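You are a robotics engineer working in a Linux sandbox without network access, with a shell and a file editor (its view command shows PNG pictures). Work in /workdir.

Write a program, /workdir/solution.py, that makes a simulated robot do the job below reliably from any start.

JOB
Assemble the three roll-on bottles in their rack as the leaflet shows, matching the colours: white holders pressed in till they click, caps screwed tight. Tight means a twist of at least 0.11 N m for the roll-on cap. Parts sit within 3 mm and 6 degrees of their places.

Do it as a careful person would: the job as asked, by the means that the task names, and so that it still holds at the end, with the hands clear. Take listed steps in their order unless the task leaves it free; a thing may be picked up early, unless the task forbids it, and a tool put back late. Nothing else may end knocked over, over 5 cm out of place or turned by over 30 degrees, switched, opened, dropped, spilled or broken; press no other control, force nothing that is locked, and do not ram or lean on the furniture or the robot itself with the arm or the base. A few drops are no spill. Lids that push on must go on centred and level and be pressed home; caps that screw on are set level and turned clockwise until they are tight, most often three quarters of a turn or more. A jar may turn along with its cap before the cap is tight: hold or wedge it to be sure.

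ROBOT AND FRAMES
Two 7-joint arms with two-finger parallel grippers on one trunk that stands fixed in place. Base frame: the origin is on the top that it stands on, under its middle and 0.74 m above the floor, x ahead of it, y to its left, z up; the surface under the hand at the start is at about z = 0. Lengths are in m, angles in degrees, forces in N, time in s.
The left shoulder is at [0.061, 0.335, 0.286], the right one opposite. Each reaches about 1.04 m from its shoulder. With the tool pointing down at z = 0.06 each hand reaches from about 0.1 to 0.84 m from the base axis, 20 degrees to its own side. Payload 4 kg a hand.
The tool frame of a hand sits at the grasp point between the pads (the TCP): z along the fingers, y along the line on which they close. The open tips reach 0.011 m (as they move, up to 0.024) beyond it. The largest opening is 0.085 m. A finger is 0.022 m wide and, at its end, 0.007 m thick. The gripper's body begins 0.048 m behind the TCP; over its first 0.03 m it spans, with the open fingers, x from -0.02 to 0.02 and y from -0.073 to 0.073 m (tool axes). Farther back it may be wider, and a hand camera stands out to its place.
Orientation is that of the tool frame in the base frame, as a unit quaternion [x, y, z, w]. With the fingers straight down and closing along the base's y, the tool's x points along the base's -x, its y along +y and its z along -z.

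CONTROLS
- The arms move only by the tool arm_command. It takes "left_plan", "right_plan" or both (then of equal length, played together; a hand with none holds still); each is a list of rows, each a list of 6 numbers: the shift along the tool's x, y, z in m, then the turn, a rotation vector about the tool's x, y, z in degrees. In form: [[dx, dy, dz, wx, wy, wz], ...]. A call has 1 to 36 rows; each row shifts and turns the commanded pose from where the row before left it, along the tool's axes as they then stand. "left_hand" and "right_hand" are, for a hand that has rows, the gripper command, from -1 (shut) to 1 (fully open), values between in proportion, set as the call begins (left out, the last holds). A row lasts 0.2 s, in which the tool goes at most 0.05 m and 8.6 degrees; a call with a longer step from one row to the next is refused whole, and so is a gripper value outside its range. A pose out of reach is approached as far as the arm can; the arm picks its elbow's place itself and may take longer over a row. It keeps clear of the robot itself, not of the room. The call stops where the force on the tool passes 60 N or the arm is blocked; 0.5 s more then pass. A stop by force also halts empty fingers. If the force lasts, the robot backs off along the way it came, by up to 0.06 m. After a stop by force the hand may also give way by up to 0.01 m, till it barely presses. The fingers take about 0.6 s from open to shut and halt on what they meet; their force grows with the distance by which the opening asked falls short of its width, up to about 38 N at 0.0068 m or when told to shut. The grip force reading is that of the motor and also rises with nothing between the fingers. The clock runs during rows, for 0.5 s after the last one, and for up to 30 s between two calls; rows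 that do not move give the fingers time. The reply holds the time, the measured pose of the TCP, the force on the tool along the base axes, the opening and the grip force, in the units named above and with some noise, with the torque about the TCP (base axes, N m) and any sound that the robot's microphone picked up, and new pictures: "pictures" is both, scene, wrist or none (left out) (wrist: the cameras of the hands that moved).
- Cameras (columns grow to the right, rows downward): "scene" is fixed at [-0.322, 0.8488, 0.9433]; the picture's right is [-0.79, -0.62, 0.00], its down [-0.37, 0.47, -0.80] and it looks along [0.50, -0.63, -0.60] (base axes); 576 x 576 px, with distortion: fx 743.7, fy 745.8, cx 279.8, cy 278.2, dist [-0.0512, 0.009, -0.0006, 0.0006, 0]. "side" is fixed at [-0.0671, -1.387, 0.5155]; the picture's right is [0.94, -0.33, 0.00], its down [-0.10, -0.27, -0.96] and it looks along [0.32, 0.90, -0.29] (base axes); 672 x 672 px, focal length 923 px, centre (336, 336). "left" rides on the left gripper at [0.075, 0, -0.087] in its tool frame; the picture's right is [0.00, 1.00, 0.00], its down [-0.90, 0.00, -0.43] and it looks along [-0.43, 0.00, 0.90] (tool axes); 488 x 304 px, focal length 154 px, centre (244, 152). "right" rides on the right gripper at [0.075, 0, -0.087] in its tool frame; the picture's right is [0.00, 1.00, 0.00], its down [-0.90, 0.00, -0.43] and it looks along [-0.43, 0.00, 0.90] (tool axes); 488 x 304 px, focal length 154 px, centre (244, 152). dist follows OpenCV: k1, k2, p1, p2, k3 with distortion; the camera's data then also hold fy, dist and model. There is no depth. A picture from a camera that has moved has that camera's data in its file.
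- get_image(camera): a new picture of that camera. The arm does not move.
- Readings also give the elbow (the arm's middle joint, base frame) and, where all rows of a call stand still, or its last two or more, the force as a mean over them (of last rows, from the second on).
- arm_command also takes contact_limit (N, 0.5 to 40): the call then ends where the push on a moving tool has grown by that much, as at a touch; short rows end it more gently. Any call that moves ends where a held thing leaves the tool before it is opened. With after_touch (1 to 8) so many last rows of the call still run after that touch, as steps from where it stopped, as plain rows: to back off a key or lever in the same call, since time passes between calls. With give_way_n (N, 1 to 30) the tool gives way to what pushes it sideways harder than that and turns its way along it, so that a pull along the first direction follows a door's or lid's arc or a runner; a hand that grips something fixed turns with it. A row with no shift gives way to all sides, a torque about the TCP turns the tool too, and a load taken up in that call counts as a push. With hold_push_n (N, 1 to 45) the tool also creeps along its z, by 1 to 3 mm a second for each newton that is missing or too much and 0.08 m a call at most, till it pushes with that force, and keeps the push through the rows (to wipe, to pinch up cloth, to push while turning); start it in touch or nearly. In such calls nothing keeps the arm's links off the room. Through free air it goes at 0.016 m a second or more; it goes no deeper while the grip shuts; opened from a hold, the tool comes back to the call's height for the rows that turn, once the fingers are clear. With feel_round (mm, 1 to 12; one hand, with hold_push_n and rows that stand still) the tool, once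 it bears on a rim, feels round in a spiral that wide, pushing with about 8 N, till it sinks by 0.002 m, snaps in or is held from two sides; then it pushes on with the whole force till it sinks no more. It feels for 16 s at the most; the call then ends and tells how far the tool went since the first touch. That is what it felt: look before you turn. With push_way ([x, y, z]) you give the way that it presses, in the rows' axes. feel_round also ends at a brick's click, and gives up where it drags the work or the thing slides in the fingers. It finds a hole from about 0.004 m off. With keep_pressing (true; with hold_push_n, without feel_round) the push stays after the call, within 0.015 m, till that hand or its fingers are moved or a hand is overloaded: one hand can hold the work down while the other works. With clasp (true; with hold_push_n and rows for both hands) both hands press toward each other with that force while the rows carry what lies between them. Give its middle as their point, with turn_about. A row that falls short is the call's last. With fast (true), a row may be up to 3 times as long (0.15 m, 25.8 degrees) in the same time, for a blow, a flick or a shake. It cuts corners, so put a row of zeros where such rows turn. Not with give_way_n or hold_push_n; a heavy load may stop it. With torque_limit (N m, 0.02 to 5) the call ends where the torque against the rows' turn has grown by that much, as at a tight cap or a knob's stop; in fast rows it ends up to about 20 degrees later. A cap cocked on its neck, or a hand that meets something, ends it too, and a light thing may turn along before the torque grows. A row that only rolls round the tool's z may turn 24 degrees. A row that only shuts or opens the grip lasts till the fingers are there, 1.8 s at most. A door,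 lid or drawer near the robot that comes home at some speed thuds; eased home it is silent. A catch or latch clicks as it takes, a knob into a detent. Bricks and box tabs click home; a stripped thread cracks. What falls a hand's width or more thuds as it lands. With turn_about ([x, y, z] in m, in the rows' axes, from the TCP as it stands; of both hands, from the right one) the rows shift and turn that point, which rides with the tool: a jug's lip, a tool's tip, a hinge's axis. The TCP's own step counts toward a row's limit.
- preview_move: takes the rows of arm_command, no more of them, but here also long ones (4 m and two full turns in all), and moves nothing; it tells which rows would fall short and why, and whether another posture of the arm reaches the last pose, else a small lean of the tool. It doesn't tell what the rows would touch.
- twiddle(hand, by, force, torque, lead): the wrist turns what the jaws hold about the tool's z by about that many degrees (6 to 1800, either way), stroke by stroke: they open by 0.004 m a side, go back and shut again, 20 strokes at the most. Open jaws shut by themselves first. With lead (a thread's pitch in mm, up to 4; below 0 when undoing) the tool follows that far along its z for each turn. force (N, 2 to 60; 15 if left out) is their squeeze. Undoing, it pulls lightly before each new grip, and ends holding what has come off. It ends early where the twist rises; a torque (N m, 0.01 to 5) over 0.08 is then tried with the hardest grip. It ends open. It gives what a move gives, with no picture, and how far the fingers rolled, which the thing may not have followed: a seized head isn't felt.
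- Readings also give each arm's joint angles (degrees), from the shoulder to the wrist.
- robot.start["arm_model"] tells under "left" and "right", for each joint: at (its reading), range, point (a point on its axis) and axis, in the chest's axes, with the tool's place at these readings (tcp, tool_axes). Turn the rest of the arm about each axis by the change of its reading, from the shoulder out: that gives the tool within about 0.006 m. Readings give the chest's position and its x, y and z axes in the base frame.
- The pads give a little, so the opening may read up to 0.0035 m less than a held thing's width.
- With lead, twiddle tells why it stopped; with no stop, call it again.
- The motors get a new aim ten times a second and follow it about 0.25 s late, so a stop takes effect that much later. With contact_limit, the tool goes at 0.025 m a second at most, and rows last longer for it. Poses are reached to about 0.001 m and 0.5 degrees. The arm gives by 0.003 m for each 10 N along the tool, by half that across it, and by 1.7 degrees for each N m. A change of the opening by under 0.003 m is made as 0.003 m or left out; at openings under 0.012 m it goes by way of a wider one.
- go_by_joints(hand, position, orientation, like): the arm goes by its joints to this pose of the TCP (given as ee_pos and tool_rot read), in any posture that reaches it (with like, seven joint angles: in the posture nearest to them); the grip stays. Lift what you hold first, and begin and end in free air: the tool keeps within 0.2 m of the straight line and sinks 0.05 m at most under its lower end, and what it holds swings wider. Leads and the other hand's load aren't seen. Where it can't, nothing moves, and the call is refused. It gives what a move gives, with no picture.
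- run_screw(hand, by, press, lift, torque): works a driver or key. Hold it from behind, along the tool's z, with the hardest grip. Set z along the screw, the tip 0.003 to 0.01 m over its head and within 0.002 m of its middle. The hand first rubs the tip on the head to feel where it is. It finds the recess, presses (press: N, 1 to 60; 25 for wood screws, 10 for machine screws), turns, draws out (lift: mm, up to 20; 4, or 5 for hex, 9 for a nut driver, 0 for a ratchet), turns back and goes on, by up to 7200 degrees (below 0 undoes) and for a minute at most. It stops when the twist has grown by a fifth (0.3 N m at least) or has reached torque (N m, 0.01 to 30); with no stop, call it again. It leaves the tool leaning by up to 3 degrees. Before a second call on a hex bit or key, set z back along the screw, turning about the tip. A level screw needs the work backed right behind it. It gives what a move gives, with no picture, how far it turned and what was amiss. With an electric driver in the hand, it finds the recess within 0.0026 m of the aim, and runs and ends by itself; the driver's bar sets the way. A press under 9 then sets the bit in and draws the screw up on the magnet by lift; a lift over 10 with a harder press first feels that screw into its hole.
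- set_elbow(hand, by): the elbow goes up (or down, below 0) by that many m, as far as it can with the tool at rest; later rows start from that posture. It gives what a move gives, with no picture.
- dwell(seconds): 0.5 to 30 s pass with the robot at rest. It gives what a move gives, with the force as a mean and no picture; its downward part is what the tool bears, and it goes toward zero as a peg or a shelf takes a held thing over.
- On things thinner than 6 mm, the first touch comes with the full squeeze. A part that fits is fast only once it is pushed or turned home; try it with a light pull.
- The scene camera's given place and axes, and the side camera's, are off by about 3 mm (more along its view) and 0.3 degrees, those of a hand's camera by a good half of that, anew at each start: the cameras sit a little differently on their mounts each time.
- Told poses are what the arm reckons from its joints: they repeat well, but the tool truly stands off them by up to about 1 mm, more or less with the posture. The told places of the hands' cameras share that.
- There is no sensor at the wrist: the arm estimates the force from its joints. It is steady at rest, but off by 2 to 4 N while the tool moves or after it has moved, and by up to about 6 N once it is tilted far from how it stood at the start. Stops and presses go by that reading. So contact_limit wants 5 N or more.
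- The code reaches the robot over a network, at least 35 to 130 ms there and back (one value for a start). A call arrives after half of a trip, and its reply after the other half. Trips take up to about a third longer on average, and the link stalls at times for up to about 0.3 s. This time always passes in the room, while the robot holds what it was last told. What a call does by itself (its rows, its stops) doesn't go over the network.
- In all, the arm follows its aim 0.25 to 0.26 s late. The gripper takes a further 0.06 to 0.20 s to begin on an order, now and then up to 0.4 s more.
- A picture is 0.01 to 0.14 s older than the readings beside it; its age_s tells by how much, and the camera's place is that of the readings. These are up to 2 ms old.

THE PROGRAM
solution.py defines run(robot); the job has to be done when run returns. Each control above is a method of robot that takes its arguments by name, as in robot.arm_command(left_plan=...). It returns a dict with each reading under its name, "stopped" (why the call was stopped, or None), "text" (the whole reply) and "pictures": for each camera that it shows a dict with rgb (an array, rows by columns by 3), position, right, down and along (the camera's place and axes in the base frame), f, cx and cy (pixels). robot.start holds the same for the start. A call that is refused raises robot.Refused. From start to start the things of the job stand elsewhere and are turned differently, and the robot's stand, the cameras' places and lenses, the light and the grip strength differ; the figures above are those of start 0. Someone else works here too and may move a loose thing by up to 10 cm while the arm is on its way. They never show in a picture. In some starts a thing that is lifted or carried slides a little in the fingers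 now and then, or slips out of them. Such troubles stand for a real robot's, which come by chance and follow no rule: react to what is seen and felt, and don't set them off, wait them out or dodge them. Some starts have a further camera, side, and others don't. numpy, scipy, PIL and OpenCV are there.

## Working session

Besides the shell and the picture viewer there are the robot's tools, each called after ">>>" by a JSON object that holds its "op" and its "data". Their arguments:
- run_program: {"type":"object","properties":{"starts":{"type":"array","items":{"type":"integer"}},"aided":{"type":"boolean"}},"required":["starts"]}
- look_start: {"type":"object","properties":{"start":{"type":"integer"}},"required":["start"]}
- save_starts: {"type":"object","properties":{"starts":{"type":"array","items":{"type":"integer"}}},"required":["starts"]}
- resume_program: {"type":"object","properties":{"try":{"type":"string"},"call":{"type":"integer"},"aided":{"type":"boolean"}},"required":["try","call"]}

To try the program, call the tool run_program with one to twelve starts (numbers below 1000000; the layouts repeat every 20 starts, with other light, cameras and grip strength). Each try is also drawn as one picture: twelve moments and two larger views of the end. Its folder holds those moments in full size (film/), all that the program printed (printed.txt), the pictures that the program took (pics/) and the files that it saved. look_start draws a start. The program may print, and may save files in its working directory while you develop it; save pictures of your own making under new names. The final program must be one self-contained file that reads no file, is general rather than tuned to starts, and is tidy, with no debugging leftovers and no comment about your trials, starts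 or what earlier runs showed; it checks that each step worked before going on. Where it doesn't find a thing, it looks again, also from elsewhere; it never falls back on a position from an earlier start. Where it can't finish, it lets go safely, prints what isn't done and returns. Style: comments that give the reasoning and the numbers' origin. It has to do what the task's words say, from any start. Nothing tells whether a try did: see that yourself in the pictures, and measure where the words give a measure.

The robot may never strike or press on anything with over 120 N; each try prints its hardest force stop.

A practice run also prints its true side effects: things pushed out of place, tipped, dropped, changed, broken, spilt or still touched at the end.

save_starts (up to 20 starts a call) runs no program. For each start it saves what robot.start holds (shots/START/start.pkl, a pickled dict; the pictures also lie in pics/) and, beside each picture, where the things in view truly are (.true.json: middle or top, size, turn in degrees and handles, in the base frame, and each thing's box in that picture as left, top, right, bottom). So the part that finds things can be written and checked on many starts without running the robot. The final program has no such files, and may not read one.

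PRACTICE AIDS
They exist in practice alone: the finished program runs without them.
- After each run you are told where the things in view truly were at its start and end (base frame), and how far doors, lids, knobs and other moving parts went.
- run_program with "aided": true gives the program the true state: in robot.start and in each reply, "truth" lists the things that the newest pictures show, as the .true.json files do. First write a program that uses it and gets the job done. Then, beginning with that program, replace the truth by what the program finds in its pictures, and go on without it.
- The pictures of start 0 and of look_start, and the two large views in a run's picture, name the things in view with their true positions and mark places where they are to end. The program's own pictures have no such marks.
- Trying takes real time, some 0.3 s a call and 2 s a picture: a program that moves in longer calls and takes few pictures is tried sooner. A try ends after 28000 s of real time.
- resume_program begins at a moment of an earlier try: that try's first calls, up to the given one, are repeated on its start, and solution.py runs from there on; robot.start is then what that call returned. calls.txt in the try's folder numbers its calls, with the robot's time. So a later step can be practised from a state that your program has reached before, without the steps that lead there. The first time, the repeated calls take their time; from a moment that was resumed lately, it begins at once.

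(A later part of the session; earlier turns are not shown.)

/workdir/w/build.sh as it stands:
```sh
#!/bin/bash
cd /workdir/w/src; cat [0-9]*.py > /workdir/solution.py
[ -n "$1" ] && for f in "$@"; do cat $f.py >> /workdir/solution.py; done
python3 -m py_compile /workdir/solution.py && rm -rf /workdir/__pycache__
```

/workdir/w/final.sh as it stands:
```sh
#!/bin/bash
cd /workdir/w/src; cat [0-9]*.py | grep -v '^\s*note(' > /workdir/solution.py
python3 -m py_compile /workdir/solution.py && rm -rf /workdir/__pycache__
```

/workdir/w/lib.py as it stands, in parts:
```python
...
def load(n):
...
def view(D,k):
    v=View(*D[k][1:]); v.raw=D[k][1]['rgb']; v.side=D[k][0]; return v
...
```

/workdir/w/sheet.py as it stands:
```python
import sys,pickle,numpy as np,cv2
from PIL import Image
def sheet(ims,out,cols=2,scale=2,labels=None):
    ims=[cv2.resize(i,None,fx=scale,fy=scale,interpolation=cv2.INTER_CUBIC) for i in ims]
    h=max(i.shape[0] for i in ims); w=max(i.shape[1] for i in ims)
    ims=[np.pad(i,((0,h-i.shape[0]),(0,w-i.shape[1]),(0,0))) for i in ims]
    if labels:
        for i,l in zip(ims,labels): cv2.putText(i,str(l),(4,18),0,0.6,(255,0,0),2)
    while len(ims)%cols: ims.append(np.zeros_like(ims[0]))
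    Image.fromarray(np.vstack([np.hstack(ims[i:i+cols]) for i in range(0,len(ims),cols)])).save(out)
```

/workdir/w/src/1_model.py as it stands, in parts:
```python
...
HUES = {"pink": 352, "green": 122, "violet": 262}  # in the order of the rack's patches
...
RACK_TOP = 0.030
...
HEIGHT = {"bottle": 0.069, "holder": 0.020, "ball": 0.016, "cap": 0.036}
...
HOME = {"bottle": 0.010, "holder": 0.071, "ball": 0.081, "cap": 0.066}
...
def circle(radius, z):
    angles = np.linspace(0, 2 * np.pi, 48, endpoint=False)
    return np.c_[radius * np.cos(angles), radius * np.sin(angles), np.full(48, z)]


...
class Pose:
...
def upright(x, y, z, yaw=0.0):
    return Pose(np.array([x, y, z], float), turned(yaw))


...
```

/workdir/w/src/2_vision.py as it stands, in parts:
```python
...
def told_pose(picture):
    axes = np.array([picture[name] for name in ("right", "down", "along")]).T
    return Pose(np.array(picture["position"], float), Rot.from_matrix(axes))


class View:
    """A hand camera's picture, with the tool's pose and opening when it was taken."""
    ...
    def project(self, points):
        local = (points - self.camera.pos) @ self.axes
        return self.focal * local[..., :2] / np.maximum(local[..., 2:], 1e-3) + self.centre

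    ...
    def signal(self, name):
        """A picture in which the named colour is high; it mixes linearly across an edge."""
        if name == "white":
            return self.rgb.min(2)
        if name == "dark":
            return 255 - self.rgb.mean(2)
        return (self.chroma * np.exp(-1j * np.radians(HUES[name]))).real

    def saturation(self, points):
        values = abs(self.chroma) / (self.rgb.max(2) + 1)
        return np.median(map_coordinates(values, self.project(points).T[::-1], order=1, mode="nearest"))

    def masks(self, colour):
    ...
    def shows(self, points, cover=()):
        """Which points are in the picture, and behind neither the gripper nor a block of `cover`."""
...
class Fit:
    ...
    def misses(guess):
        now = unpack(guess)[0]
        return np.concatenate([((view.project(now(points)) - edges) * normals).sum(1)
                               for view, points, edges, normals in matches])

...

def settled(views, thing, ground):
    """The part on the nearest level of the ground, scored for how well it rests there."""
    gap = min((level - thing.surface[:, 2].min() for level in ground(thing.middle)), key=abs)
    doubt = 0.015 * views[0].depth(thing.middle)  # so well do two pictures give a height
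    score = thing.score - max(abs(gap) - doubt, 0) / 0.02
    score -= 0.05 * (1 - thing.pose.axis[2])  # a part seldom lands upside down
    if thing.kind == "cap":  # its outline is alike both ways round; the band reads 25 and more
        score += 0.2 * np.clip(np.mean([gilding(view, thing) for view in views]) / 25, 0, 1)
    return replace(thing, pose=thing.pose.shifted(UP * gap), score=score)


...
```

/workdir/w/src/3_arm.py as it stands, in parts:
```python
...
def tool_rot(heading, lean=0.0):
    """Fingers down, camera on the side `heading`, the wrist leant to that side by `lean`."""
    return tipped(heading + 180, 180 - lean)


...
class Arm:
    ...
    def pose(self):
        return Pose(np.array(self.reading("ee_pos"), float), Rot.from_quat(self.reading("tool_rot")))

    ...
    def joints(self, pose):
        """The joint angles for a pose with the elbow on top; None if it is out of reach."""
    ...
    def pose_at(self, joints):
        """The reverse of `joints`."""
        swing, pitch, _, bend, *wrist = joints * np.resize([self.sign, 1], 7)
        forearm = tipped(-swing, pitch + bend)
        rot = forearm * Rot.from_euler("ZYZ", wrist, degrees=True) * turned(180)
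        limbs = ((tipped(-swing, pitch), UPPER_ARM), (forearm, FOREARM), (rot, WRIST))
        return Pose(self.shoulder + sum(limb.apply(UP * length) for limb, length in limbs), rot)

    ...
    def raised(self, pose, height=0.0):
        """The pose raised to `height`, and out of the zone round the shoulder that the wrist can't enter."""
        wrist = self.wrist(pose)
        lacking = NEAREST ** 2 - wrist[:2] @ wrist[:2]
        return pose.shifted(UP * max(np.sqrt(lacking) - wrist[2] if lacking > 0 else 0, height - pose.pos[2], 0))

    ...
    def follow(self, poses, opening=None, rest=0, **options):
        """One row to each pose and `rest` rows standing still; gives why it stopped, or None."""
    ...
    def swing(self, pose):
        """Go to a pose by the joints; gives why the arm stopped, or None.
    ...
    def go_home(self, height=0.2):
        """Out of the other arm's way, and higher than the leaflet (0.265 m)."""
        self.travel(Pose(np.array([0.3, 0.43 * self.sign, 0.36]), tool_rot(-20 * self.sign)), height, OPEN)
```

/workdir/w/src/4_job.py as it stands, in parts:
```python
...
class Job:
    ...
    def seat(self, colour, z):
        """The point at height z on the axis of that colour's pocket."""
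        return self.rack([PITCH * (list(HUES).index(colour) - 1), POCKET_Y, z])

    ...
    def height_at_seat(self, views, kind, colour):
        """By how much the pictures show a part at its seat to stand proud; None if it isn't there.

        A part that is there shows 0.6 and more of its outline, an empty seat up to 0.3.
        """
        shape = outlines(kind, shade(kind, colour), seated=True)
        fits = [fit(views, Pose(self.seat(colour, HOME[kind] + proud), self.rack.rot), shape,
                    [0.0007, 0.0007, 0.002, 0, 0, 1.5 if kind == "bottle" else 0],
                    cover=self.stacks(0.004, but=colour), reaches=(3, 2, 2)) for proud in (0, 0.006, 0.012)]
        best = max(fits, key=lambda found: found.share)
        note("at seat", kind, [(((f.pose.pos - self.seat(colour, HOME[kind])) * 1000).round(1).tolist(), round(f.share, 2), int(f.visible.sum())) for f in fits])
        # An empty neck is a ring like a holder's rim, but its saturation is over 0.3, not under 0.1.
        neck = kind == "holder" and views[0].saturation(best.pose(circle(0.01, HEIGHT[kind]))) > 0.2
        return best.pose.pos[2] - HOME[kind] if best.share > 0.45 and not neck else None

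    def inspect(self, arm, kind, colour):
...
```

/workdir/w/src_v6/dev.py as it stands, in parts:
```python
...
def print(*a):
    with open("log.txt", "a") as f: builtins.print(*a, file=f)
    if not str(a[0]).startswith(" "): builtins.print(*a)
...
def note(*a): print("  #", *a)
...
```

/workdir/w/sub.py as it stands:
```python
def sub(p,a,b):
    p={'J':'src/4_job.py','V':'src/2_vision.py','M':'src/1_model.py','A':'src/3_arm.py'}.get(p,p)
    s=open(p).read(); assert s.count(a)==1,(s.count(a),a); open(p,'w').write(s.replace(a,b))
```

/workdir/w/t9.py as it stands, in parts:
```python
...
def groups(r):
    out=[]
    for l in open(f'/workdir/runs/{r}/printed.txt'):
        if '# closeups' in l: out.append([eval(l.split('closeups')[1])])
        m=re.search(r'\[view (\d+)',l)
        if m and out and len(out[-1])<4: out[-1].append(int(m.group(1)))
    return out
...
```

View /workdir/w/z.png

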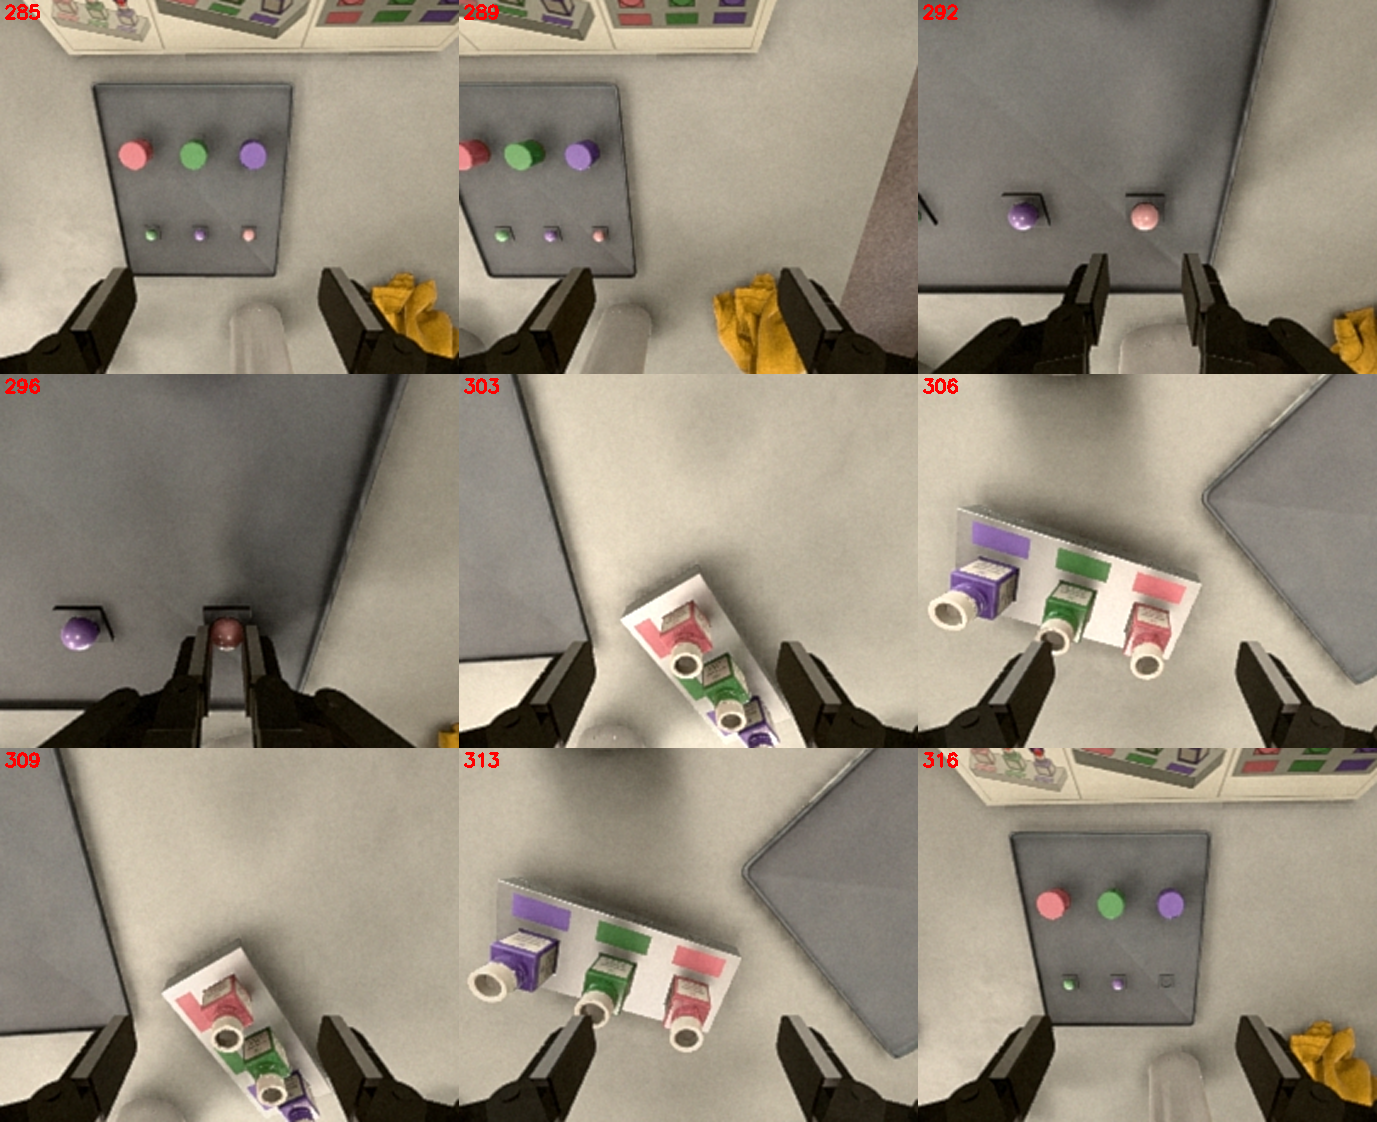

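```bash
cd /workdir/w; cat > t24.py <<'E'
from lib import *
import re,io,contextlib,json
def feats(v,pose,col):
    P=pose(circle(0.004,HEIGHT['ball']-0.003))
    px=v.project(P).T[::-1]
    g=lambda im,px=px: np.median(map_coordinates(im,px,order=1,mode='nearest'))
    rim=v.project(pose(circle(0.01,0.010))).T[::-1]
    return [v.saturation(P), g(v.signal(col)/(v.rgb.max(2)+1)), g(v.signal(col)), g(v.signal(col))/g(v.rgb.max(2),rim), g(v.rgb.max(2))/g(v.rgb.max(2),rim)]
F={}
for d in sorted(glob.glob('/workdir/runs/026_*')+glob.glob('/workdir/runs/021_*')+glob.glob('/workdir/runs/031_*')):
    m=re.search(r'(\d+)_start(\d+)',d); n=(int(m[1]),int(m[2]))
    with contextlib.redirect_stdout(io.StringIO()): D=load(n)
    J=Job.__new__(Job); J.rack=None; k=None
    for l in open(d+'/log.txt'):
        m=re.search(r'===== (\w+) (\w+)',l)
        if m: kind,col=m.groups()
        m=re.search(r'\[view (\d+)',l)
        if m: k=int(m[1])
        m=re.search(r'# calibration \[(.*?)\] (\S+)',l)
        if m: J.rack=upright(*map(float,m[1].split()),float(m[2]))
        m=re.search(r'# rack \[(.*?)\] (\S+) (\S+) (\S+)',l)
        if m and float(m[3])>.75 and float(m[4])>80: J.rack=upright(*(J.rack.pos+np.array(m[1].split(),float)/1000),J.rack.yaw+float(m[2]))
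        if '# at seat' in l and kind in('ball','holder'):
            sh=max(map(float,re.findall(r'float64\(([\d.]+)\)',l)),default=0)
            v=view(D,k); pose=Pose(J.seat(col,HOME['ball']),J.rack.rot)
            if not v.shows(pose([[0,0,.012]]))[0]: continue
            if kind=='holder' and sh<.6: continue
            state='empty' if kind=='holder' else 'full' if sh>.45 else 'empty(b)'
            F.setdefault((col,state),[]).append(feats(v,pose,col)+[sh])
for key in sorted(F):
    a=np.array(F[key]); print(key,len(a),'min',a.min(0).round(2),'max',a.max(0).round(2))
D=load((26,927)); mount=[D[k][4] for k in D if D[k][0]=='right'][-1]
for k in (303,306,309,313):
    j=json.load(open(f'/workdir/runs/032_start107/pics/{k}_right.json')); j['rgb']=cv2.imread(f'/workdir/runs/032_start107/pics/{k}_right.png')[:,:,::-1]
    cam=told_pose(j); v=View(j,Pose(cam.pos,cam.rot),0.085,Pose(np.zeros(3),Rot.identity()))
    print(k,np.round(feats(v,upright(.273,.2225,HOME['ball']),'pink'),2))
E
python3 t24.py | grep -v recal
```

```text
('green', 'empty') 31 min [ 0.04 -0.01 -1.38 -0.01  0.15  0.6 ] max [0.46 0.1  3.84 0.02 0.6  0.97]
('green', 'empty(b)') 1 min [0.08 0.   0.35 0.   0.59 0.  ] max [0.08 0.   0.35 0.   0.59 0.  ]
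('green', 'full') 21 min [ 0.19  0.19 28.95  0.17  0.77  0.79] max [ 0.23  0.23 48.78  0.2   1.    1.  ]
('pink', 'empty') 29 min [0.04 0.04 4.71 0.02 0.22 0.61] max [ 0.46  0.28 14.16  0.07  0.56  0.98]
('pink', 'empty(b)') 2 min [0.06 0.04 4.54 0.02 0.45 0.  ] max [0.06 0.05 5.96 0.03 0.56 0.14]
('pink', 'full') 30 min [ 0.12  0.12 27.02  0.1   0.88  0.83] max [ 0.22  0.22 50.51  0.22  1.06  1.  ]
('violet', 'empty') 26 min [  0.04  -0.4  -15.51  -0.09   0.18   0.66] max [ 0.49 -0.02 -3.06 -0.01  0.6   0.98]
('violet', 'empty(b)') 4 min [ 0.06 -0.05 -8.3  -0.03  0.51  0.  ] max [ 0.08 -0.03 -4.57 -0.02  0.6   0.18]
('violet', 'full') 21 min [ 0.25  0.25 38.83  0.21  0.81  0.53] max [ 0.29  0.29 65.98  0.29  1.03  1.  ]
303 [ 0.21  0.14 12.54  0.07  0.49]
306 [ 0.13  0.09 10.12  0.05  0.48]
309 [ 0.2   0.14 11.49  0.06  0.46]
313 [0.14 0.1  9.5  0.04 0.44]
```

```bash
cd /workdir/w; python3 - <<'E'
from sub import sub
sub('V','''    def saturation(self, points):
        values = abs(self.chroma) / (self.rgb.max(2) + 1)
        return np.median(map_coordinates(values, self.project(points).T[::-1], order=1, mode="nearest"))
''','''    def median(self, values, points):
        return np.median(map_coordinates(values, self.project(points).T[::-1], order=1, mode="nearest"))

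    def brightness(self, points):
        return self.median(self.rgb.max(2), points)

    def saturation(self, points):
        return self.median(abs(self.chroma) / (self.rgb.max(2) + 1), points)
''')
sub('J','''        # An empty neck is a ring like a holder's rim, but its saturation is over 0.3, not under 0.1.
        neck = kind == "holder" and views[0].saturation(best.pose(circle(0.01, HEIGHT[kind]))) > 0.2
        return best.pose.pos[2] - HOME[kind] if best.share > 0.45 and not neck else None
''','''        there = best.share > 0.45 and not looks_empty(views[0], kind, best.pose)
        return best.pose.pos[2] - HOME[kind] if there else None
''')
sub('V','''def settled(views, thing, ground):''','''def looks_empty(view, kind, pose):
    """Whether an outline that fits a seated part is only that of its empty seat."""
    if kind == "holder":  # a neck is a ring like its rim, but of a saturation over 0.3, not under 0.1
        return view.saturation(pose(circle(0.01, HEIGHT[kind]))) > 0.2
    if kind == "ball":  # a holder's cup is up to 0.6 as bright as its rim, a ball 0.77 and more
        return view.brightness(pose(circle(0.004, 0.013))) < 0.68 * view.brightness(pose(circle(0.01, 0.01)))
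    return False


def settled(views, thing, ground):''')
E
cat > t25.py <<'E'
from lib import *
import re,io,contextlib,lib
from multiprocessing import Pool
NEXT={'bottle':'holder','holder':'ball','ball':'cap'}
def work(d):
    S=[]
    lib.note=lambda *a: S.append(max(x[1] for x in a[2]))
    m=re.search(r'(\d+)_start(\d+)',d); n=(int(m[1]),int(m[2])); out=[]
    with contextlib.redirect_stdout(io.StringIO()): D=load(n)
    J=Job.__new__(Job); J.rack=None; k=None; J.tops=dict.fromkeys(HUES,RACK_TOP)
    for l in open(d+'/log.txt'):
        m=re.search(r'===== (\w+) (\w+)',l)
        if m: kind,col=m.groups()
        m=re.search(r'\[view (\d+)',l)
        if m: k=int(m[1])
        m=re.search(r'# calibration \[(.*?)\] (\S+)',l)
        if m:
            J.rack=upright(*map(float,m[1].split()),float(m[2]))
            if k>6:
                for c in HUES: r=J.height_at_seat([view(D,k-1),view(D,k-3)],'bottle',c); out.append((('bottle',c,'empty'),S[-1],r is not None,n,k))
        m=re.search(r'# rack \[(.*?)\] (\S+) (\S+) (\S+)',l)
        if m and float(m[3])>.75 and float(m[4])>80: J.rack=upright(*(J.rack.pos+np.array(m[1].split(),float)/1000),J.rack.yaw+float(m[2]))
        if '# at seat' in l and max(map(float,re.findall(r'float64\(([\d.]+)\)',l)),default=0)>.45:
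            v=view(D,k); r=J.height_at_seat([v],kind,col); out.append(((kind,col,'full'),S[-1],r is not None,n,k))
            J.tops[col]=HOME[kind]+HEIGHT[kind]
            if kind in NEXT:
                r=J.height_at_seat([v],NEXT[kind],col); out.append(((NEXT[kind],col,'empty'),S[-1],r is not None,n,k))
    return out
if __name__=='__main__':
    with Pool(2) as p: R=sum(p.map(work,sorted(glob.glob('/workdir/runs/026_*')+glob.glob('/workdir/runs/021_*'))),[])
    for key in sorted({r[0] for r in R}):
        a=[r for r in R if r[0]==key]; print(key,len(a),'share',min(r[1] for r in a),max(r[1] for r in a),'wrong',[r[3:] for r in a if r[2]!=(key[2]=='full')])
E
timeout 550 python3 t25.py
```

```text
('ball', 'green', 'empty') 22 share 0.0 0.19 wrong []
('ball', 'green', 'full') 16 share 0.77 1.0 wrong []
('ball', 'pink', 'empty') 22 share 0.0 0.91 wrong []
('ball', 'pink', 'full') 22 share 0.76 1.0 wrong []
('ball', 'violet', 'empty') 19 share 0.0 0.66 wrong []
('ball', 'violet', 'full') 16 share 0.53 1.0 wrong []
('bottle', 'green', 'empty') 16 share 0.0 0.15 wrong []
('bottle', 'green', 'full') 16 share 0.66 0.87 wrong []
('bottle', 'pink', 'empty') 16 share 0.05 0.13 wrong []
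('bottle', 'pink', 'full') 18 share 0.89 0.99 wrong []
('bottle', 'violet', 'empty') 16 share 0.03 0.13 wrong []
('bottle', 'violet', 'full') 15 share 0.55 0.85 wrong []
('cap', 'green', 'empty') 16 share 0.15 0.33 wrong []
('cap', 'green', 'full') 17 share 0.55 0.91 wrong []
('cap', 'pink', 'empty') 22 share 0.06 0.39 wrong []
('cap', 'pink', 'full') 18 share 0.51 0.76 wrong []
('cap', 'violet', 'empty') 16 share 0.0 0.36 wrong []
('cap', 'violet', 'full') 16 share 0.51 0.9 wrong []
('holder', 'green', 'empty') 16 share 0.15 0.37 wrong []
('holder', 'green', 'full') 22 share 0.6 0.98 wrong []
('holder', 'pink', 'empty') 18 share 0.07 0.33 wrong []
('holder', 'pink', 'full') 22 share 0.52 0.98 wrong []
('holder', 'violet', 'empty') 15 share 0.12 0.42 wrong []
('holder', 'violet', 'full') 19 share 0.68 0.98 wrong []
```

```bash
cd /workdir/w; python3 - <<'E'
from sub import sub
sub('V','''    if kind == "ball":  # a holder's cup is up to 0.6 as bright as its rim, a ball 0.77 and more
        return view.brightness(pose(circle(0.004, 0.013))) < 0.68 * view.brightness(pose(circle(0.01, 0.01)))
    return False
''','''    rim = circle(0.01, HOME["holder"] + HEIGHT["holder"]) + pose.pos * [1, 1, 0]
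    if kind == "ball":  # a holder's cup is up to 0.6 as bright as its rim, a ball 0.77 and more
        return view.brightness(pose(circle(0.004, 0.013))) < 0.68 * view.brightness(rim)
    return kind == "cap" and view.saturation(rim) < 0.2  # a cap hides the white rim
''')
sub('J','A part that is there shows 0.6 and more of its outline, an empty seat up to 0.3.','A part that is there shows 0.5 and more of its outline, an empty seat mostly under 0.4.')
s=open('t25.py').read()
s=s.replace("    m=re.search(r'(\\d+)_start","""    def le(view,kind,pose):
        rim = circle(0.01, HOME["holder"] + HEIGHT["holder"]) + pose.pos * [1, 1, 0]
        return round(float(view.saturation(rim) if kind=='cap' else view.brightness(pose(circle(0.004, 0.013)))/view.brightness(rim)),2)
    lib.outlines0=lib.outlines
    m=re.search(r'(\\d+)_start""",1)
s=s.replace("out.append(((kind,col,'full'),S[-1],","out.append(((kind,col,'full'),le(v,kind,Pose(J.seat(col,HOME[kind]),J.rack.rot)),").replace("out.append(((NEXT[kind],col,'empty'),S[-1],","out.append(((NEXT[kind],col,'empty'),le(v,NEXT[kind],Pose(J.seat(col,HOME[NEXT[kind]]),J.rack.rot)),")
s=s.replace("for key in sorted({r[0] for r in R}):","for key in sorted({r[0] for r in R if r[0][0] in ('ball','cap')}):").replace("'share'","'value'")
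open('t26.py','w').write(s)
E
timeout 550 python3 t26.py; sed -n 258,263p ../runs/032_start107/calls.txt
cat > /workdir/solution.py <<'E'
def run(robot):
    import numpy as np
    def balls(r):
        return [t["centre"] for t in r.get("truth") or [] if t["name"] == "roller ball" and abs(t["centre"][1] + .166) + abs(t["centre"][0] - .245) > .005 and abs(t["centre"][1] + .238) + abs(t["centre"][0] - .245) > .005]
    print(robot.start["right_ee_pos"], robot.start["right_tool_rot"])
    a = np.radians(105) / 2
    r = robot.go_by_joints(hand="right", position=[.273, .222, .147], orientation=[-np.sin(a), np.cos(a), 0, 0], like=[68, 45, 0, 66, 0, 68, 36])
    print(r["t"], r["stopped"], r["right_ee_pos"], balls(r))
    for k in range(10):
        r = robot.get_image(camera="scene"); b = balls(r)
        r = robot.get_image(camera="right")
        print(r["t"], b, balls(r))
        if k > 3: robot.dwell(seconds=0.5)
E
```

```text
('ball', 'green', 'empty') 22 value 0.15 0.55 wrong []
('ball', 'green', 'full') 16 value 0.78 1.0 wrong []
('ball', 'pink', 'empty') 22 value 0.22 0.56 wrong []
('ball', 'pink', 'full') 22 value 0.9 1.06 wrong []
('ball', 'violet', 'empty') 19 value 0.18 0.6 wrong []
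('ball', 'violet', 'full') 16 value 0.82 1.03 wrong []
('cap', 'green', 'empty') 16 value 0.02 0.06 wrong []
('cap', 'green', 'full') 17 value 0.15 0.43 wrong [((21, 20), 125), ((21, 35), 97), ((26, 933), 88)]
('cap', 'pink', 'empty') 22 value 0.03 0.09 wrong []
('cap', 'pink', 'full') 18 value 0.25 0.4 wrong []
('cap', 'violet', 'empty') 16 value 0.03 0.08 wrong []
('cap', 'violet', 'full') 16 value 0.17 0.46 wrong [((26, 922), 90)]
258 425.7 s arm_command
259 425.9 s get_image
260 427.2 s arm_command
261 431.0 s go_by_joints
262 432.6 s arm_command
263 438.4 s go_by_joints
```

>>> {"op": "resume_program", "data": {"try": "032_start107", "call": 260, "aided": true}}

```text
start 107: the program crashed; ended at 427 s after 1 calls; force stops 0; side effects: roller pink ball is still touched; picture: runs/033_start107/film.png
truly, at the start (base frame, m): capping rack middle [0.212, 0.196, 0.015], turned -149.0 degrees; roll-on bottle middle [0.415, 0.454, 0.04], turned -87.0 degrees; roller ball middle [0.245, -0.31, 0.013], turned -90.0 degrees; roll-on bottle middle [0.419, 0.382, 0.04], turned -87.0 degrees; roller ball middle [0.245, -0.166, 0.013], turned -90.0 degrees; roll-on bottle middle [0.411, 0.526, 0.04], turned -87.0 degrees; roller ball middle [0.245, -0.238, 0.013], turned -90.0 degrees; ball holder middle [0.291, 0.52, 0.015], turned -87.0 degrees; roll-on cap middle [0.365, -0.166, 0.023], turned -90.0 degrees; ball holder middle [0.295, 0.448, 0.015], turned -87.0 degrees; roll-on cap middle [0.365, -0.238, 0.023], turned -90.0 degrees; ball holder middle [0.299, 0.376, 0.015], turned -87.0 degrees; roll-on cap middle [0.365, -0.31, 0.023], turned -90.0 degrees; first roll-on tray middle [0.355, 0.451, 0.006], turned -87.0 degrees; second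 roll-on tray middle [0.305, -0.238, 0.006], turned -90.0 degrees; roll-on leaflet middle [0.57, -0.308, 0.133], turned -90.0 degrees
truly, at the end (base frame, m): capping rack middle [0.212, 0.196, 0.015], turned -149.0 degrees; roll-on bottle middle [0.273, 0.222, 0.045], turned -149.0 degrees; roller ball middle [0.245, -0.31, 0.126], turned -90.0 degrees; roll-on bottle middle [0.216, 0.188, 0.045], turned -59.0 degrees; roller ball middle [0.245, -0.166, 0.013], turned -90.0 degrees; roll-on bottle middle [0.159, 0.154, 0.045], turned -149.0 degrees; roller ball middle [0.245, -0.238, 0.013], turned -90.0 degrees; ball holder middle [0.159, 0.154, 0.081], turned 136.0 degrees; roll-on cap middle [0.365, -0.166, 0.023], turned -90.0 degrees; ball holder middle [0.216, 0.188, 0.081], turned -101.0 degrees; roll-on cap middle [0.365, -0.238, 0.023], turned -90.0 degrees; ball holder middle [0.273, 0.222, 0.081], turned -30.0 degrees; roll-on cap middle [0.365, -0.31, 0.023], turned -90.0 degrees; second roll-on tray middle [0.305, -0.238, 0.006], turned -90.0 degrees; roll-on leaflet middle [0.57, -0.308, 0.133], turned -90.0 degrees; yellow t-shirt middle [0.06, -0.586, 0.035], its own corners (two of the hem, then the upper outer ends) [[0.055, -0.667, 0.002], [0.037, -0.591, 0.001], [0.158, -0.57, 0.001], [-0.013, -0.647, 0.003]], the middle of its top edge [0.112, -0.494, 0.002], 17% lying open
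[0.2454, -0.3103, 0.1485] [0.992, 0.001, -0.124, 0.0]
Traceback (most recent call last):
  File "solution.py", line 7, in run
    r = robot.go_by_joints(hand="right", position=[.273, .222, .147], orientation=[-np.sin(a), np.cos(a), 0, 0], like=[68, 45, 0, 66, 0, 68, 36])
Refused: it found no way there; nothing moved
```

```bash
cd /workdir/w; python3 - <<'E'
from sub import sub
sub('V','''    return kind == "cap" and view.saturation(rim) < 0.2  # a cap hides the white rim
''','''    return kind == "cap" and view.saturation(rim) < 0.12  # the white rim shows: a cap reads 0.15 and more
''')
E
sed -i 's/\[-np.sin(a), np.cos(a), 0, 0\]/[float(np.cos(a)), float(np.sin(a)), 0, 0]/' ../solution.py
```

```text
(no output)
```

>>> {"op": "resume_program", "data": {"try": "032_start107", "call": 260, "aided": true}}

```text
start 107: the program crashed; ended at 431 s after 3 calls; force stops 0; side effects: roller pink ball is still touched; picture: runs/034_start107/film.png
truly, at the start (base frame, m): capping rack middle [0.212, 0.196, 0.015], turned -149.0 degrees; roll-on bottle middle [0.415, 0.454, 0.04], turned -87.0 degrees; roller ball middle [0.245, -0.31, 0.013], turned -90.0 degrees; roll-on bottle middle [0.419, 0.382, 0.04], turned -87.0 degrees; roller ball middle [0.245, -0.166, 0.013], turned -90.0 degrees; roll-on bottle middle [0.411, 0.526, 0.04], turned -87.0 degrees; roller ball middle [0.245, -0.238, 0.013], turned -90.0 degrees; ball holder middle [0.291, 0.52, 0.015], turned -87.0 degrees; roll-on cap middle [0.365, -0.166, 0.023], turned -90.0 degrees; ball holder middle [0.295, 0.448, 0.015], turned -87.0 degrees; roll-on cap middle [0.365, -0.238, 0.023], turned -90.0 degrees; ball holder middle [0.299, 0.376, 0.015], turned -87.0 degrees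; roll-on cap middle [0.365, -0.31, 0.023], turned -90.0 degrees; first roll-on tray middle [0.355, 0.451, 0.006], turned -87.0 degrees; second roll-on tray middle [0.305, -0.238, 0.006], turned -90.0 degrees; roll-on leaflet middle [0.57, -0.308, 0.133], turned -90.0 degrees
truly, at the end (base frame, m): capping rack middle [0.212, 0.196, 0.015], turned -149.0 degrees; roll-on bottle middle [0.273, 0.222, 0.045], turned -149.0 degrees; roller ball middle [0.271, 0.228, 0.125], turned 15.0 degrees; roll-on bottle middle [0.216, 0.188, 0.045], turned -59.0 degrees; roller ball middle [0.245, -0.166, 0.013], turned -90.0 degrees; roll-on bottle middle [0.159, 0.154, 0.045], turned -149.0 degrees; roller ball middle [0.245, -0.238, 0.013], turned -90.0 degrees; ball holder middle [0.159, 0.154, 0.081], turned 136.0 degrees; roll-on cap middle [0.365, -0.166, 0.023], turned -90.0 degrees; ball holder middle [0.216, 0.188, 0.081], turned -101.0 degrees; roll-on cap middle [0.365, -0.238, 0.023], turned -90.0 degrees; ball holder middle [0.273, 0.222, 0.081], turned -30.0 degrees; roll-on cap middle [0.365, -0.31, 0.023], turned -90.0 degrees; first roll-on tray middle [0.355, 0.451, 0.006], turned -87.0 degrees; first soap mould tray middle [0.21, 0.506, -0.185], turned -90.0 degrees
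[0.2454, -0.3103, 0.1485] [0.992, 0.001, -0.124, 0.0]
431.0 None [0.273, 0.2224, 0.147] [[0.271, 0.228, 0.125]]
Traceback (most recent call last):
  File "solution.py", line 12, in run
    print(r["t"], b, balls(r))
          ~^^^^^
KeyError: 't'
```

```bash
cat > /workdir/solution.py <<'E'
def run(robot):
    def balls(r):
        return [t["centre"] for t in r.get("truth") or [] if t["name"] == "roller ball" and abs(t["centre"][1] + .166) + abs(t["centre"][0] - .245) > .005 and abs(t["centre"][1] + .238) + abs(t["centre"][0] - .245) > .005]
    r = robot.go_by_joints(hand="right", position=[.27, -.02, .147], orientation=[1, 0, 0, 0], like=[48, 20, 0, 110, 0, 50, -48])
    print(r["t"], r["stopped"], r["right_ee_pos"], balls(r))
    r = robot.arm_command(right_plan=[[0.12, 0, 0, 0, 0, 0], [0.05, 0, 0, 0, 0, 0]], right_hand=-0.5, fast=True, pictures="both")
    print(r["t"], r["stopped"], r["right_ee_pos"], balls(r))
    for k in range(9):
        t = robot.dwell(seconds=0.5 if k < 6 else 2)["t"]
        print(t, balls(robot.get_image(camera="right")))
E
```

```text
(no output)
```

>>> {"op": "resume_program", "data": {"try": "032_start107", "call": 260, "aided": true}}

```text
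start 107: the program ran to its end; ended at 447 s after 20 calls; force stops 0; side effects: none; picture: runs/035_start107/film.png
truly, at the start (base frame, m): capping rack middle [0.212, 0.196, 0.015], turned -149.0 degrees; roll-on bottle middle [0.415, 0.454, 0.04], turned -87.0 degrees; roller ball middle [0.245, -0.31, 0.013], turned -90.0 degrees; roll-on bottle middle [0.419, 0.382, 0.04], turned -87.0 degrees; roller ball middle [0.245, -0.166, 0.013], turned -90.0 degrees; roll-on bottle middle [0.411, 0.526, 0.04], turned -87.0 degrees; roller ball middle [0.245, -0.238, 0.013], turned -90.0 degrees; ball holder middle [0.291, 0.52, 0.015], turned -87.0 degrees; roll-on cap middle [0.365, -0.166, 0.023], turned -90.0 degrees; ball holder middle [0.295, 0.448, 0.015], turned -87.0 degrees; roll-on cap middle [0.365, -0.238, 0.023], turned -90.0 degrees; ball holder middle [0.299, 0.376, 0.015], turned -87.0 degrees; roll-on cap middle [0.365, -0.31, 0.023], turned -90.0 degrees; first roll-on tray middle [0.355, 0.451, 0.006], turned -87.0 degrees; second roll-on tray middle [0.305, -0.238, 0.006], turned -90.0 degrees; roll-on leaflet middle [0.57, -0.308, 0.133], turned -90.0 degrees
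truly, at the end (base frame, m): capping rack middle [0.212, 0.196, 0.015], turned -149.0 degrees; roll-on bottle middle [0.273, 0.222, 0.045], turned -149.0 degrees; roller ball middle [0.284, -0.02, 0.008], turned -91.0 degrees; roll-on bottle middle [0.216, 0.188, 0.045], turned -59.0 degrees; roller ball middle [0.245, -0.166, 0.013], turned -90.0 degrees; roll-on bottle middle [0.159, 0.154, 0.045], turned -149.0 degrees; roller ball middle [0.245, -0.238, 0.013], turned -90.0 degrees; ball holder middle [0.159, 0.154, 0.081], turned 136.0 degrees; roll-on cap middle [0.365, -0.166, 0.023], turned -90.0 degrees; ball holder middle [0.216, 0.188, 0.081], turned -101.0 degrees; roll-on cap middle [0.365, -0.238, 0.023], turned -90.0 degrees; ball holder middle [0.273, 0.222, 0.081], turned -30.0 degrees; roll-on cap middle [0.365, -0.31, 0.023], turned -90.0 degrees; second roll-on tray middle [0.305, -0.238, 0.006], turned -90.0 degrees; roll-on leaflet middle [0.57, -0.308, 0.133], turned -90.0 degrees; first roll-on tray middle [0.355, 0.451, 0.006], turned -87.0 degrees
430.7 None [0.2699, -0.0193, 0.1466] [[0.275, -0.019, 0.124]]
431.8 None [0.4401, -0.0204, 0.1464] [[0.284, -0.02, 0.008]]
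432.9 [[0.284, -0.02, 0.008]]
434.0 [[0.284, -0.02, 0.008]]
435.2 [[0.284, -0.02, 0.008]]
436.4 [[0.284, -0.02, 0.008]]
437.5 [[0.284, -0.02, 0.008]]
438.6 [[0.284, -0.02, 0.008]]
441.3 [[0.284, -0.02, 0.008]]
444.0 [[0.284, -0.02, 0.008]]
446.7 [[0.284, -0.02, 0.008]]
```

```bash
cat > /workdir/solution.py <<'E'
def run(robot):
    def balls(r):
        return [t["centre"] for t in r.get("truth") or [] if t["name"] == "roller ball" and abs(t["centre"][1] + .166) + abs(t["centre"][0] - .245) > .005 and abs(t["centre"][1] + .238) + abs(t["centre"][0] - .245) > .005]
    robot.go_by_joints(hand="right", position=[.27, -.02, .147], orientation=[1, 0, 0, 0], like=[48, 20, 0, 110, 0, 50, -48])
    robot.arm_command(right_plan=[[0] * 6] * 4, right_hand=-0.5)
    r = robot.arm_command(right_plan=[[-.04, 0, 0, 0, 0, 0]] * 2 + [[0, 0, .04, 0, 0, 0]] * 3, right_hand=-1, pictures="wrist")
    print(r["t"], r["right_ee_pos"], balls(r))
    r = robot.arm_command(right_plan=[[0.05, 0, 0, 0, 0, 0]] * 2, pictures="wrist")
    print(r["t"], r["stopped"], r["right_ee_pos"], balls(r))
    for k in range(7):
        t = robot.arm_command(right_plan=[[0, 0, -.03, 0, 0, 0]], pictures="both")
        print(t["t"], balls(t))
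E
```

```text
(no output)
```

>>> {"op": "resume_program", "data": {"try": "032_start107", "call": 260, "aided": true}}

```text
start 107: the program ran to its end; ended at 440 s after 11 calls; force stops 0; side effects: roller pink ball on the floor; picture: runs/036_start107/film.png
truly, at the start (base frame, m): capping rack middle [0.212, 0.196, 0.015], turned -149.0 degrees; roll-on bottle middle [0.415, 0.454, 0.04], turned -87.0 degrees; roller ball middle [0.245, -0.31, 0.013], turned -90.0 degrees; roll-on bottle middle [0.419, 0.382, 0.04], turned -87.0 degrees; roller ball middle [0.245, -0.166, 0.013], turned -90.0 degrees; roll-on bottle middle [0.411, 0.526, 0.04], turned -87.0 degrees; roller ball middle [0.245, -0.238, 0.013], turned -90.0 degrees; ball holder middle [0.291, 0.52, 0.015], turned -87.0 degrees; roll-on cap middle [0.365, -0.166, 0.023], turned -90.0 degrees; ball holder middle [0.295, 0.448, 0.015], turned -87.0 degrees; roll-on cap middle [0.365, -0.238, 0.023], turned -90.0 degrees; ball holder middle [0.299, 0.376, 0.015], turned -87.0 degrees; roll-on cap middle [0.365, -0.31, 0.023], turned -90.0 degrees; first roll-on tray middle [0.355, 0.451, 0.006], turned -87.0 degrees; second roll-on tray middle [0.305, -0.238, 0.006], turned -90.0 degrees; roll-on leaflet middle [0.57, -0.308, 0.133], turned -90.0 degrees
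truly, at the end (base frame, m): capping rack middle [0.212, 0.196, 0.015], turned -149.0 degrees; roll-on bottle middle [0.273, 0.222, 0.045], turned -149.0 degrees; roll-on bottle middle [0.216, 0.188, 0.045], turned -59.0 degrees; roller ball middle [0.245, -0.166, 0.013], turned -90.0 degrees; roll-on bottle middle [0.159, 0.154, 0.045], turned -149.0 degrees; roller ball middle [0.245, -0.238, 0.013], turned -90.0 degrees; ball holder middle [0.159, 0.154, 0.081], turned 136.0 degrees; roll-on cap middle [0.365, -0.166, 0.023], turned -90.0 degrees; ball holder middle [0.216, 0.188, 0.081], turned -101.0 degrees; roll-on cap middle [0.365, -0.238, 0.023], turned -90.0 degrees; ball holder middle [0.273, 0.222, 0.081], turned -30.0 degrees; roll-on cap middle [0.365, -0.31, 0.023], turned -90.0 degrees; second roll-on tray middle [0.305, -0.238, 0.006], turned -90.0 degrees; first roll-on tray middle [0.355, 0.451, 0.006], turned -87.0 degrees; roll-on leaflet middle [0.57, -0.308, 0.133], turned -90.0 degrees
433.6 [0.1967, -0.0381, 0.0276] [[0.279, -0.031, 0.008]]
434.8 None [0.2972, -0.0381, 0.0268] [[0.415, -0.013, 0.008]]
435.5 [[0.587, 0.009, 0.008]]
436.3 []
437.1 []
437.9 []
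438.7 []
439.5 []
440.3 []
```

```bash
cd /workdir/w; python3 - <<'E'
from sub import sub
sub('A','''        self.heard = ""
        self.aim = self.pose  # rows''','''        self.heard = ""
        self.holds_ball = False
        self.aim = self.pose  # rows''')
sub('A','''    def travel(self, goal, height, opening=None):''','''    def creep(self, pose):
        """Like swing, at about 0.04 m/s: a ball that falls from a faster hand rolls off the table."""
        start, end = self.joints(self.aim), self.joints(pose)
        if start is None or end is None:
            return self.swing(pose)
        count = int(max(np.linalg.norm(pose.pos - self.aim.pos) / 0.007, abs(end - start).max() / 3)) + 1
        arc = [self.pose_at(joints) for joints in np.linspace(start, end, count + 1)[1:]]
        for first in range(0, count, 24):
            stretch = arc[first:first + 24]
            stopped = self.follow(stretch) or self.swing(stretch[-1])  # which unwinds the joints
            if stopped:
                return stopped
        return None

    def travel(self, goal, height, opening=None):''')
sub('A','stopped = stopped or self.swing(pose)','stopped = stopped or (self.creep if self.holds_ball else self.swing)(pose)')
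sub('J','''        self.misses.pop()
''','''        self.misses.pop()
        arm.holds_ball = thing.kind == "ball"
''')
sub('J','''OPEN))
        self.load = None
''','''OPEN))
        self.load, arm.holds_ball = None, False
''')
E
cat > src/exp3.py <<'E'
def run(robot):
    J = Job(robot); arm = J.right
    arm.go_home(height=.36); J.left.go_home(height=.36)
    for a, ha, la, b, hb, lb in (((.245, -.31), -14, 5, (.273, .222), 105, 0), ((.292, -.515), -40, 0, (.146, -.013), 60, 0), ((.244, -.375), -10, 8, (.108, -.097), 90, 11),
                             ((.237, -.2), 35, 5, (.161, .104), 180, 0), ((.29, -.39), 0, 0, (.164, -.099), -60, 0)):
        arm.holds_ball = False
        arm.travel(arm.raised(Pose(np.array([*a, .148]), tool_rot(ha, la))), .148)
        arm.holds_ball = True
        print(" == creep")
        try: arm.travel(arm.raised(Pose(np.array([*b, .148]), tool_rot(hb, lb))), .148)
        except Exception as e: print("EXC", e)
E
./build.sh dev exp3
```

```text
(no output)
```

>>> {"op": "run_program", "data": {"starts": [7], "aided": true}}

```text
start 7: the program ran to its end; ended at 143 s after 50 calls; force stops 0; side effects: none; picture: runs/037_start7/film.png
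truly, at the start (base frame, m): capping rack middle [0.212, 0.196, 0.015], turned -149.0 degrees; roll-on bottle middle [0.415, 0.454, 0.04], turned -87.0 degrees; roller ball middle [0.245, -0.31, 0.013], turned -90.0 degrees; roll-on bottle middle [0.419, 0.382, 0.04], turned -87.0 degrees; roller ball middle [0.245, -0.166, 0.013], turned -90.0 degrees; roll-on bottle middle [0.411, 0.526, 0.04], turned -87.0 degrees; roller ball middle [0.245, -0.238, 0.013], turned -90.0 degrees; ball holder middle [0.291, 0.52, 0.015], turned -87.0 degrees; roll-on cap middle [0.365, -0.166, 0.023], turned -90.0 degrees; ball holder middle [0.295, 0.448, 0.015], turned -87.0 degrees; roll-on cap middle [0.365, -0.238, 0.023], turned -90.0 degrees; ball holder middle [0.299, 0.376, 0.015], turned -87.0 degrees; roll-on cap middle [0.365, -0.31, 0.023], turned -90.0 degrees; first roll-on tray middle [0.355, 0.451, 0.006], turned -87.0 degrees; second roll-on tray middle [0.305, -0.238, 0.006], turned -90.0 degrees; roll-on leaflet middle [0.57, -0.308, 0.133], turned -90.0 degrees
truly, at the end (base frame, m): capping rack middle [0.212, 0.196, 0.015], turned -149.0 degrees; roll-on bottle middle [0.415, 0.454, 0.04], turned -87.0 degrees; roller ball middle [0.245, -0.31, 0.013], turned -90.0 degrees; roll-on bottle middle [0.419, 0.382, 0.04], turned -87.0 degrees; roller ball middle [0.245, -0.166, 0.013], turned -90.0 degrees; roll-on bottle middle [0.411, 0.526, 0.04], turned -87.0 degrees; roller ball middle [0.245, -0.238, 0.013], turned -90.0 degrees; ball holder middle [0.291, 0.52, 0.015], turned -87.0 degrees; roll-on cap middle [0.365, -0.166, 0.023], turned -90.0 degrees; ball holder middle [0.295, 0.448, 0.015], turned -87.0 degrees; roll-on cap middle [0.365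, -0.238, 0.023], turned -90.0 degrees; ball holder middle [0.299, 0.376, 0.015], turned -87.0 degrees; roll-on cap middle [0.365, -0.31, 0.023], turned -90.0 degrees; second roll-on tray middle [0.305, -0.238, 0.006], turned -90.0 degrees; first roll-on tray middle [0.355, 0.451, 0.006], turned -87.0 degrees
```

```bash
cd /workdir; sed -E 's/ w[0-9.]+ g[0-9.]+ F\[[^]]*\] T[-0-9.]+//' runs/037_start7/log.txt | awk '/creep/{p=1} p' | cut -c4-110
```

```text
 creep
   30.5 r [ 358.6 -190.8  164.3] h23.3 l3.6 q[ 16  17 -10 117   2  50  -3] 
   31.8 r [ 357.6 -190.4  165.2] h23.2 l3.6 q[ 24  16   0 117  -2  50   1] 
   37.3 r [385.2  -6.6 166.2] h60.5 l2.0 q[ 37  30 -11  94   5  58  11] 
   38.5 r [386.   -6.1 167. ] h60.4 l1.9 q[43 30 -2 94  0 58 16] 
   43.9 r [303.6 186.9 151.5] h97.1 l0.5 q[ 59  44 -10  71   8  66  27] 
   45.1 r [303.1 186.2 152.3] h97.4 l0.5 q[64 43 -2 72  1 66 32] 
   46.8 r [273.2 222.6 148.7] h105.0 l0.3 q[67 46 -4 67  3 67 34] 
   47.7 r [273.4 222.4 148.2] h104.9 l0.2 q[68 46 -2 67  1 67 35] 
   48.9 r [272.9 221.2 148.4] h104.9 l0.2 q[68 46 -2 67  1 67 35] 
   50.5 r [272.2 221.5 320. ] h105.0 l0.1 q[68 41 -3 44  2 95 35] 
   56.1 r [ 292.2 -515.6  319.6] h-39.7 l0.1 q[-28  -1  10 106   0  76  -1] 
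   58.1 r [ 291.4 -514.2  148.3] h-40.2 l0.1 q[-30  12  11 127  -4  41   3] 
 creep
   63.6 r [ 367.1 -341.6  148.2] h-8.5 l0.2 q[ -5  14  -3 125   1  41  -8] 
   64.6 r [ 366.9 -341.9  148.2] h-8.0 l0.2 q[ -3  14   0 125   0  41  -6] 
   70.0 r [ 321.7 -152.4  148.3] h23.5 l0.2 q[ 22  16 -14 123   6  42 -17] 
   71.5 r [ 322.2 -152.8  148.2] h24.1 l0.1 q[ 33  15  -1 124   0  42 -10] 
   76.9 r [171.1 -21.4 148.9] h55.5 l0.1 q[ 58  17 -15 121   6  43 -21] 
   78.3 r [169.9 -22.3 148.7] h56.1 l0.0 q[ 68  16  -2 122   1  42 -15] 
   79.5 r [146.  -12.4 147.1] h59.7 l0.1 q[ 72  16  -4 121   2  42 -17] 
   80.4 r [145.9 -13.7 148. ] h59.9 l0.1 q[ 73  16  -2 122   1  42 -16] 
   81.7 r [146.1 -12.6 148.2] h59.8 l0.2 q[ 73  16  -2 121   1  42 -16] 
   86.3 r [ 243.9 -374.7  147.7] h-9.8 l8.2 q[-11   6   2 137   0  45   4] 
   87.5 r [ 243.9 -374.6  147.7] h-10.3 l7.7 q[-11   5   2 137   0  45   3] 
 creep
   93.0 r [ 235.7 -205.3  149. ] h43.4 l9.5 q[ 18  11 -21 131   7  48  -1] 
   94.9 r [ 235.6 -205.8  148.4] h43.3 l9.5 q[ 37  10   1 132   1  48   6] 
   99.8 r [108.  -95.9 148.3] h89.9 l11.3 q[ 64  15 -20 126   8  51   0] 
   101.5 r [107.9 -97.2 147.9] h90.0 l11.0 q[ 82  13   2 127   2  50   9] 
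   102.8 r [108.1 -96.8 147.9] h89.9 l11.2 q[ 82  14   2 127   2  50   8] 
   105.7 r [ 236.5 -200.1  147.9] h34.9 l5.0 q[ 38   7   2 135   0  43   0] 
   106.9 r [ 237.8 -199.7  147.7] h35.0 l5.0 q[ 38   7   2 135   0  43   0] 
 creep
   112.3 r [242.7 -38.  153.2] h112.2 l2.5 q[ 44  20 -17 116   8  48  46] 
   114.0 r [242.9 -38.6 153.4] h112.1 l2.4 q[ 59  19   1 116  -1  48  55] 
   119.0 r [160.2 103.9 148. ] h180.2 l0.3 q[ 65  30 -17 100  11  51  94] 
   120.5 r [161.2 104.2 147.6] h180.1 l0.2 q[ 76  29   0 100   0  51 103] 
   121.8 r [160.8 103.9 148.7] h180.1 l0.3 q[ 76  28   0 101   0  51 103] 
   127.0 r [ 289.9 -390.   148.1] h0.0 l0.0 q[-13   6   2 136   0  38  15] 
   128.2 r [ 289.5 -390.2  148. ] h0.0 l0.0 q[-14   6   2 136   0  38  15] 
 creep
   133.7 r [ 280.5 -220.5  147.8] h-30.6 l0.1 q[ 18   7  -9 134   2  38 -59] 
   134.9 r [ 279.7 -220.4  147.8] h-30.6 l0.1 q[ 22   7  -4 135   1  38 -58] 
   140.2 r [163.9 -99.  148.3] h-60.3 l0.3 q[  53    8  -14  133    3   39 -130] 
   141.4 r [164.2 -99.2 148.4] h-60.3 l0.1 q[  63    8   -3  133    1   39 -126] 
   142.6 r [163.5 -99.  147.6] h-59.7 l0.1 q[  63    8   -3  133    1   39 -126] 
```

```bash
cd /workdir/w; ./final.sh; cp ../solution.py final_v2.py; cp -r src src_v7; awk 'length>120' ../solution.py; grep -c "note(" ../solution.py; md5sum ../solution.py; diff final_v1.py final_v2.py | grep -c '^[<>]'
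```

```text
0
c84c67e5eaa6fb621741708340c12ee4  ../solution.py
46
```

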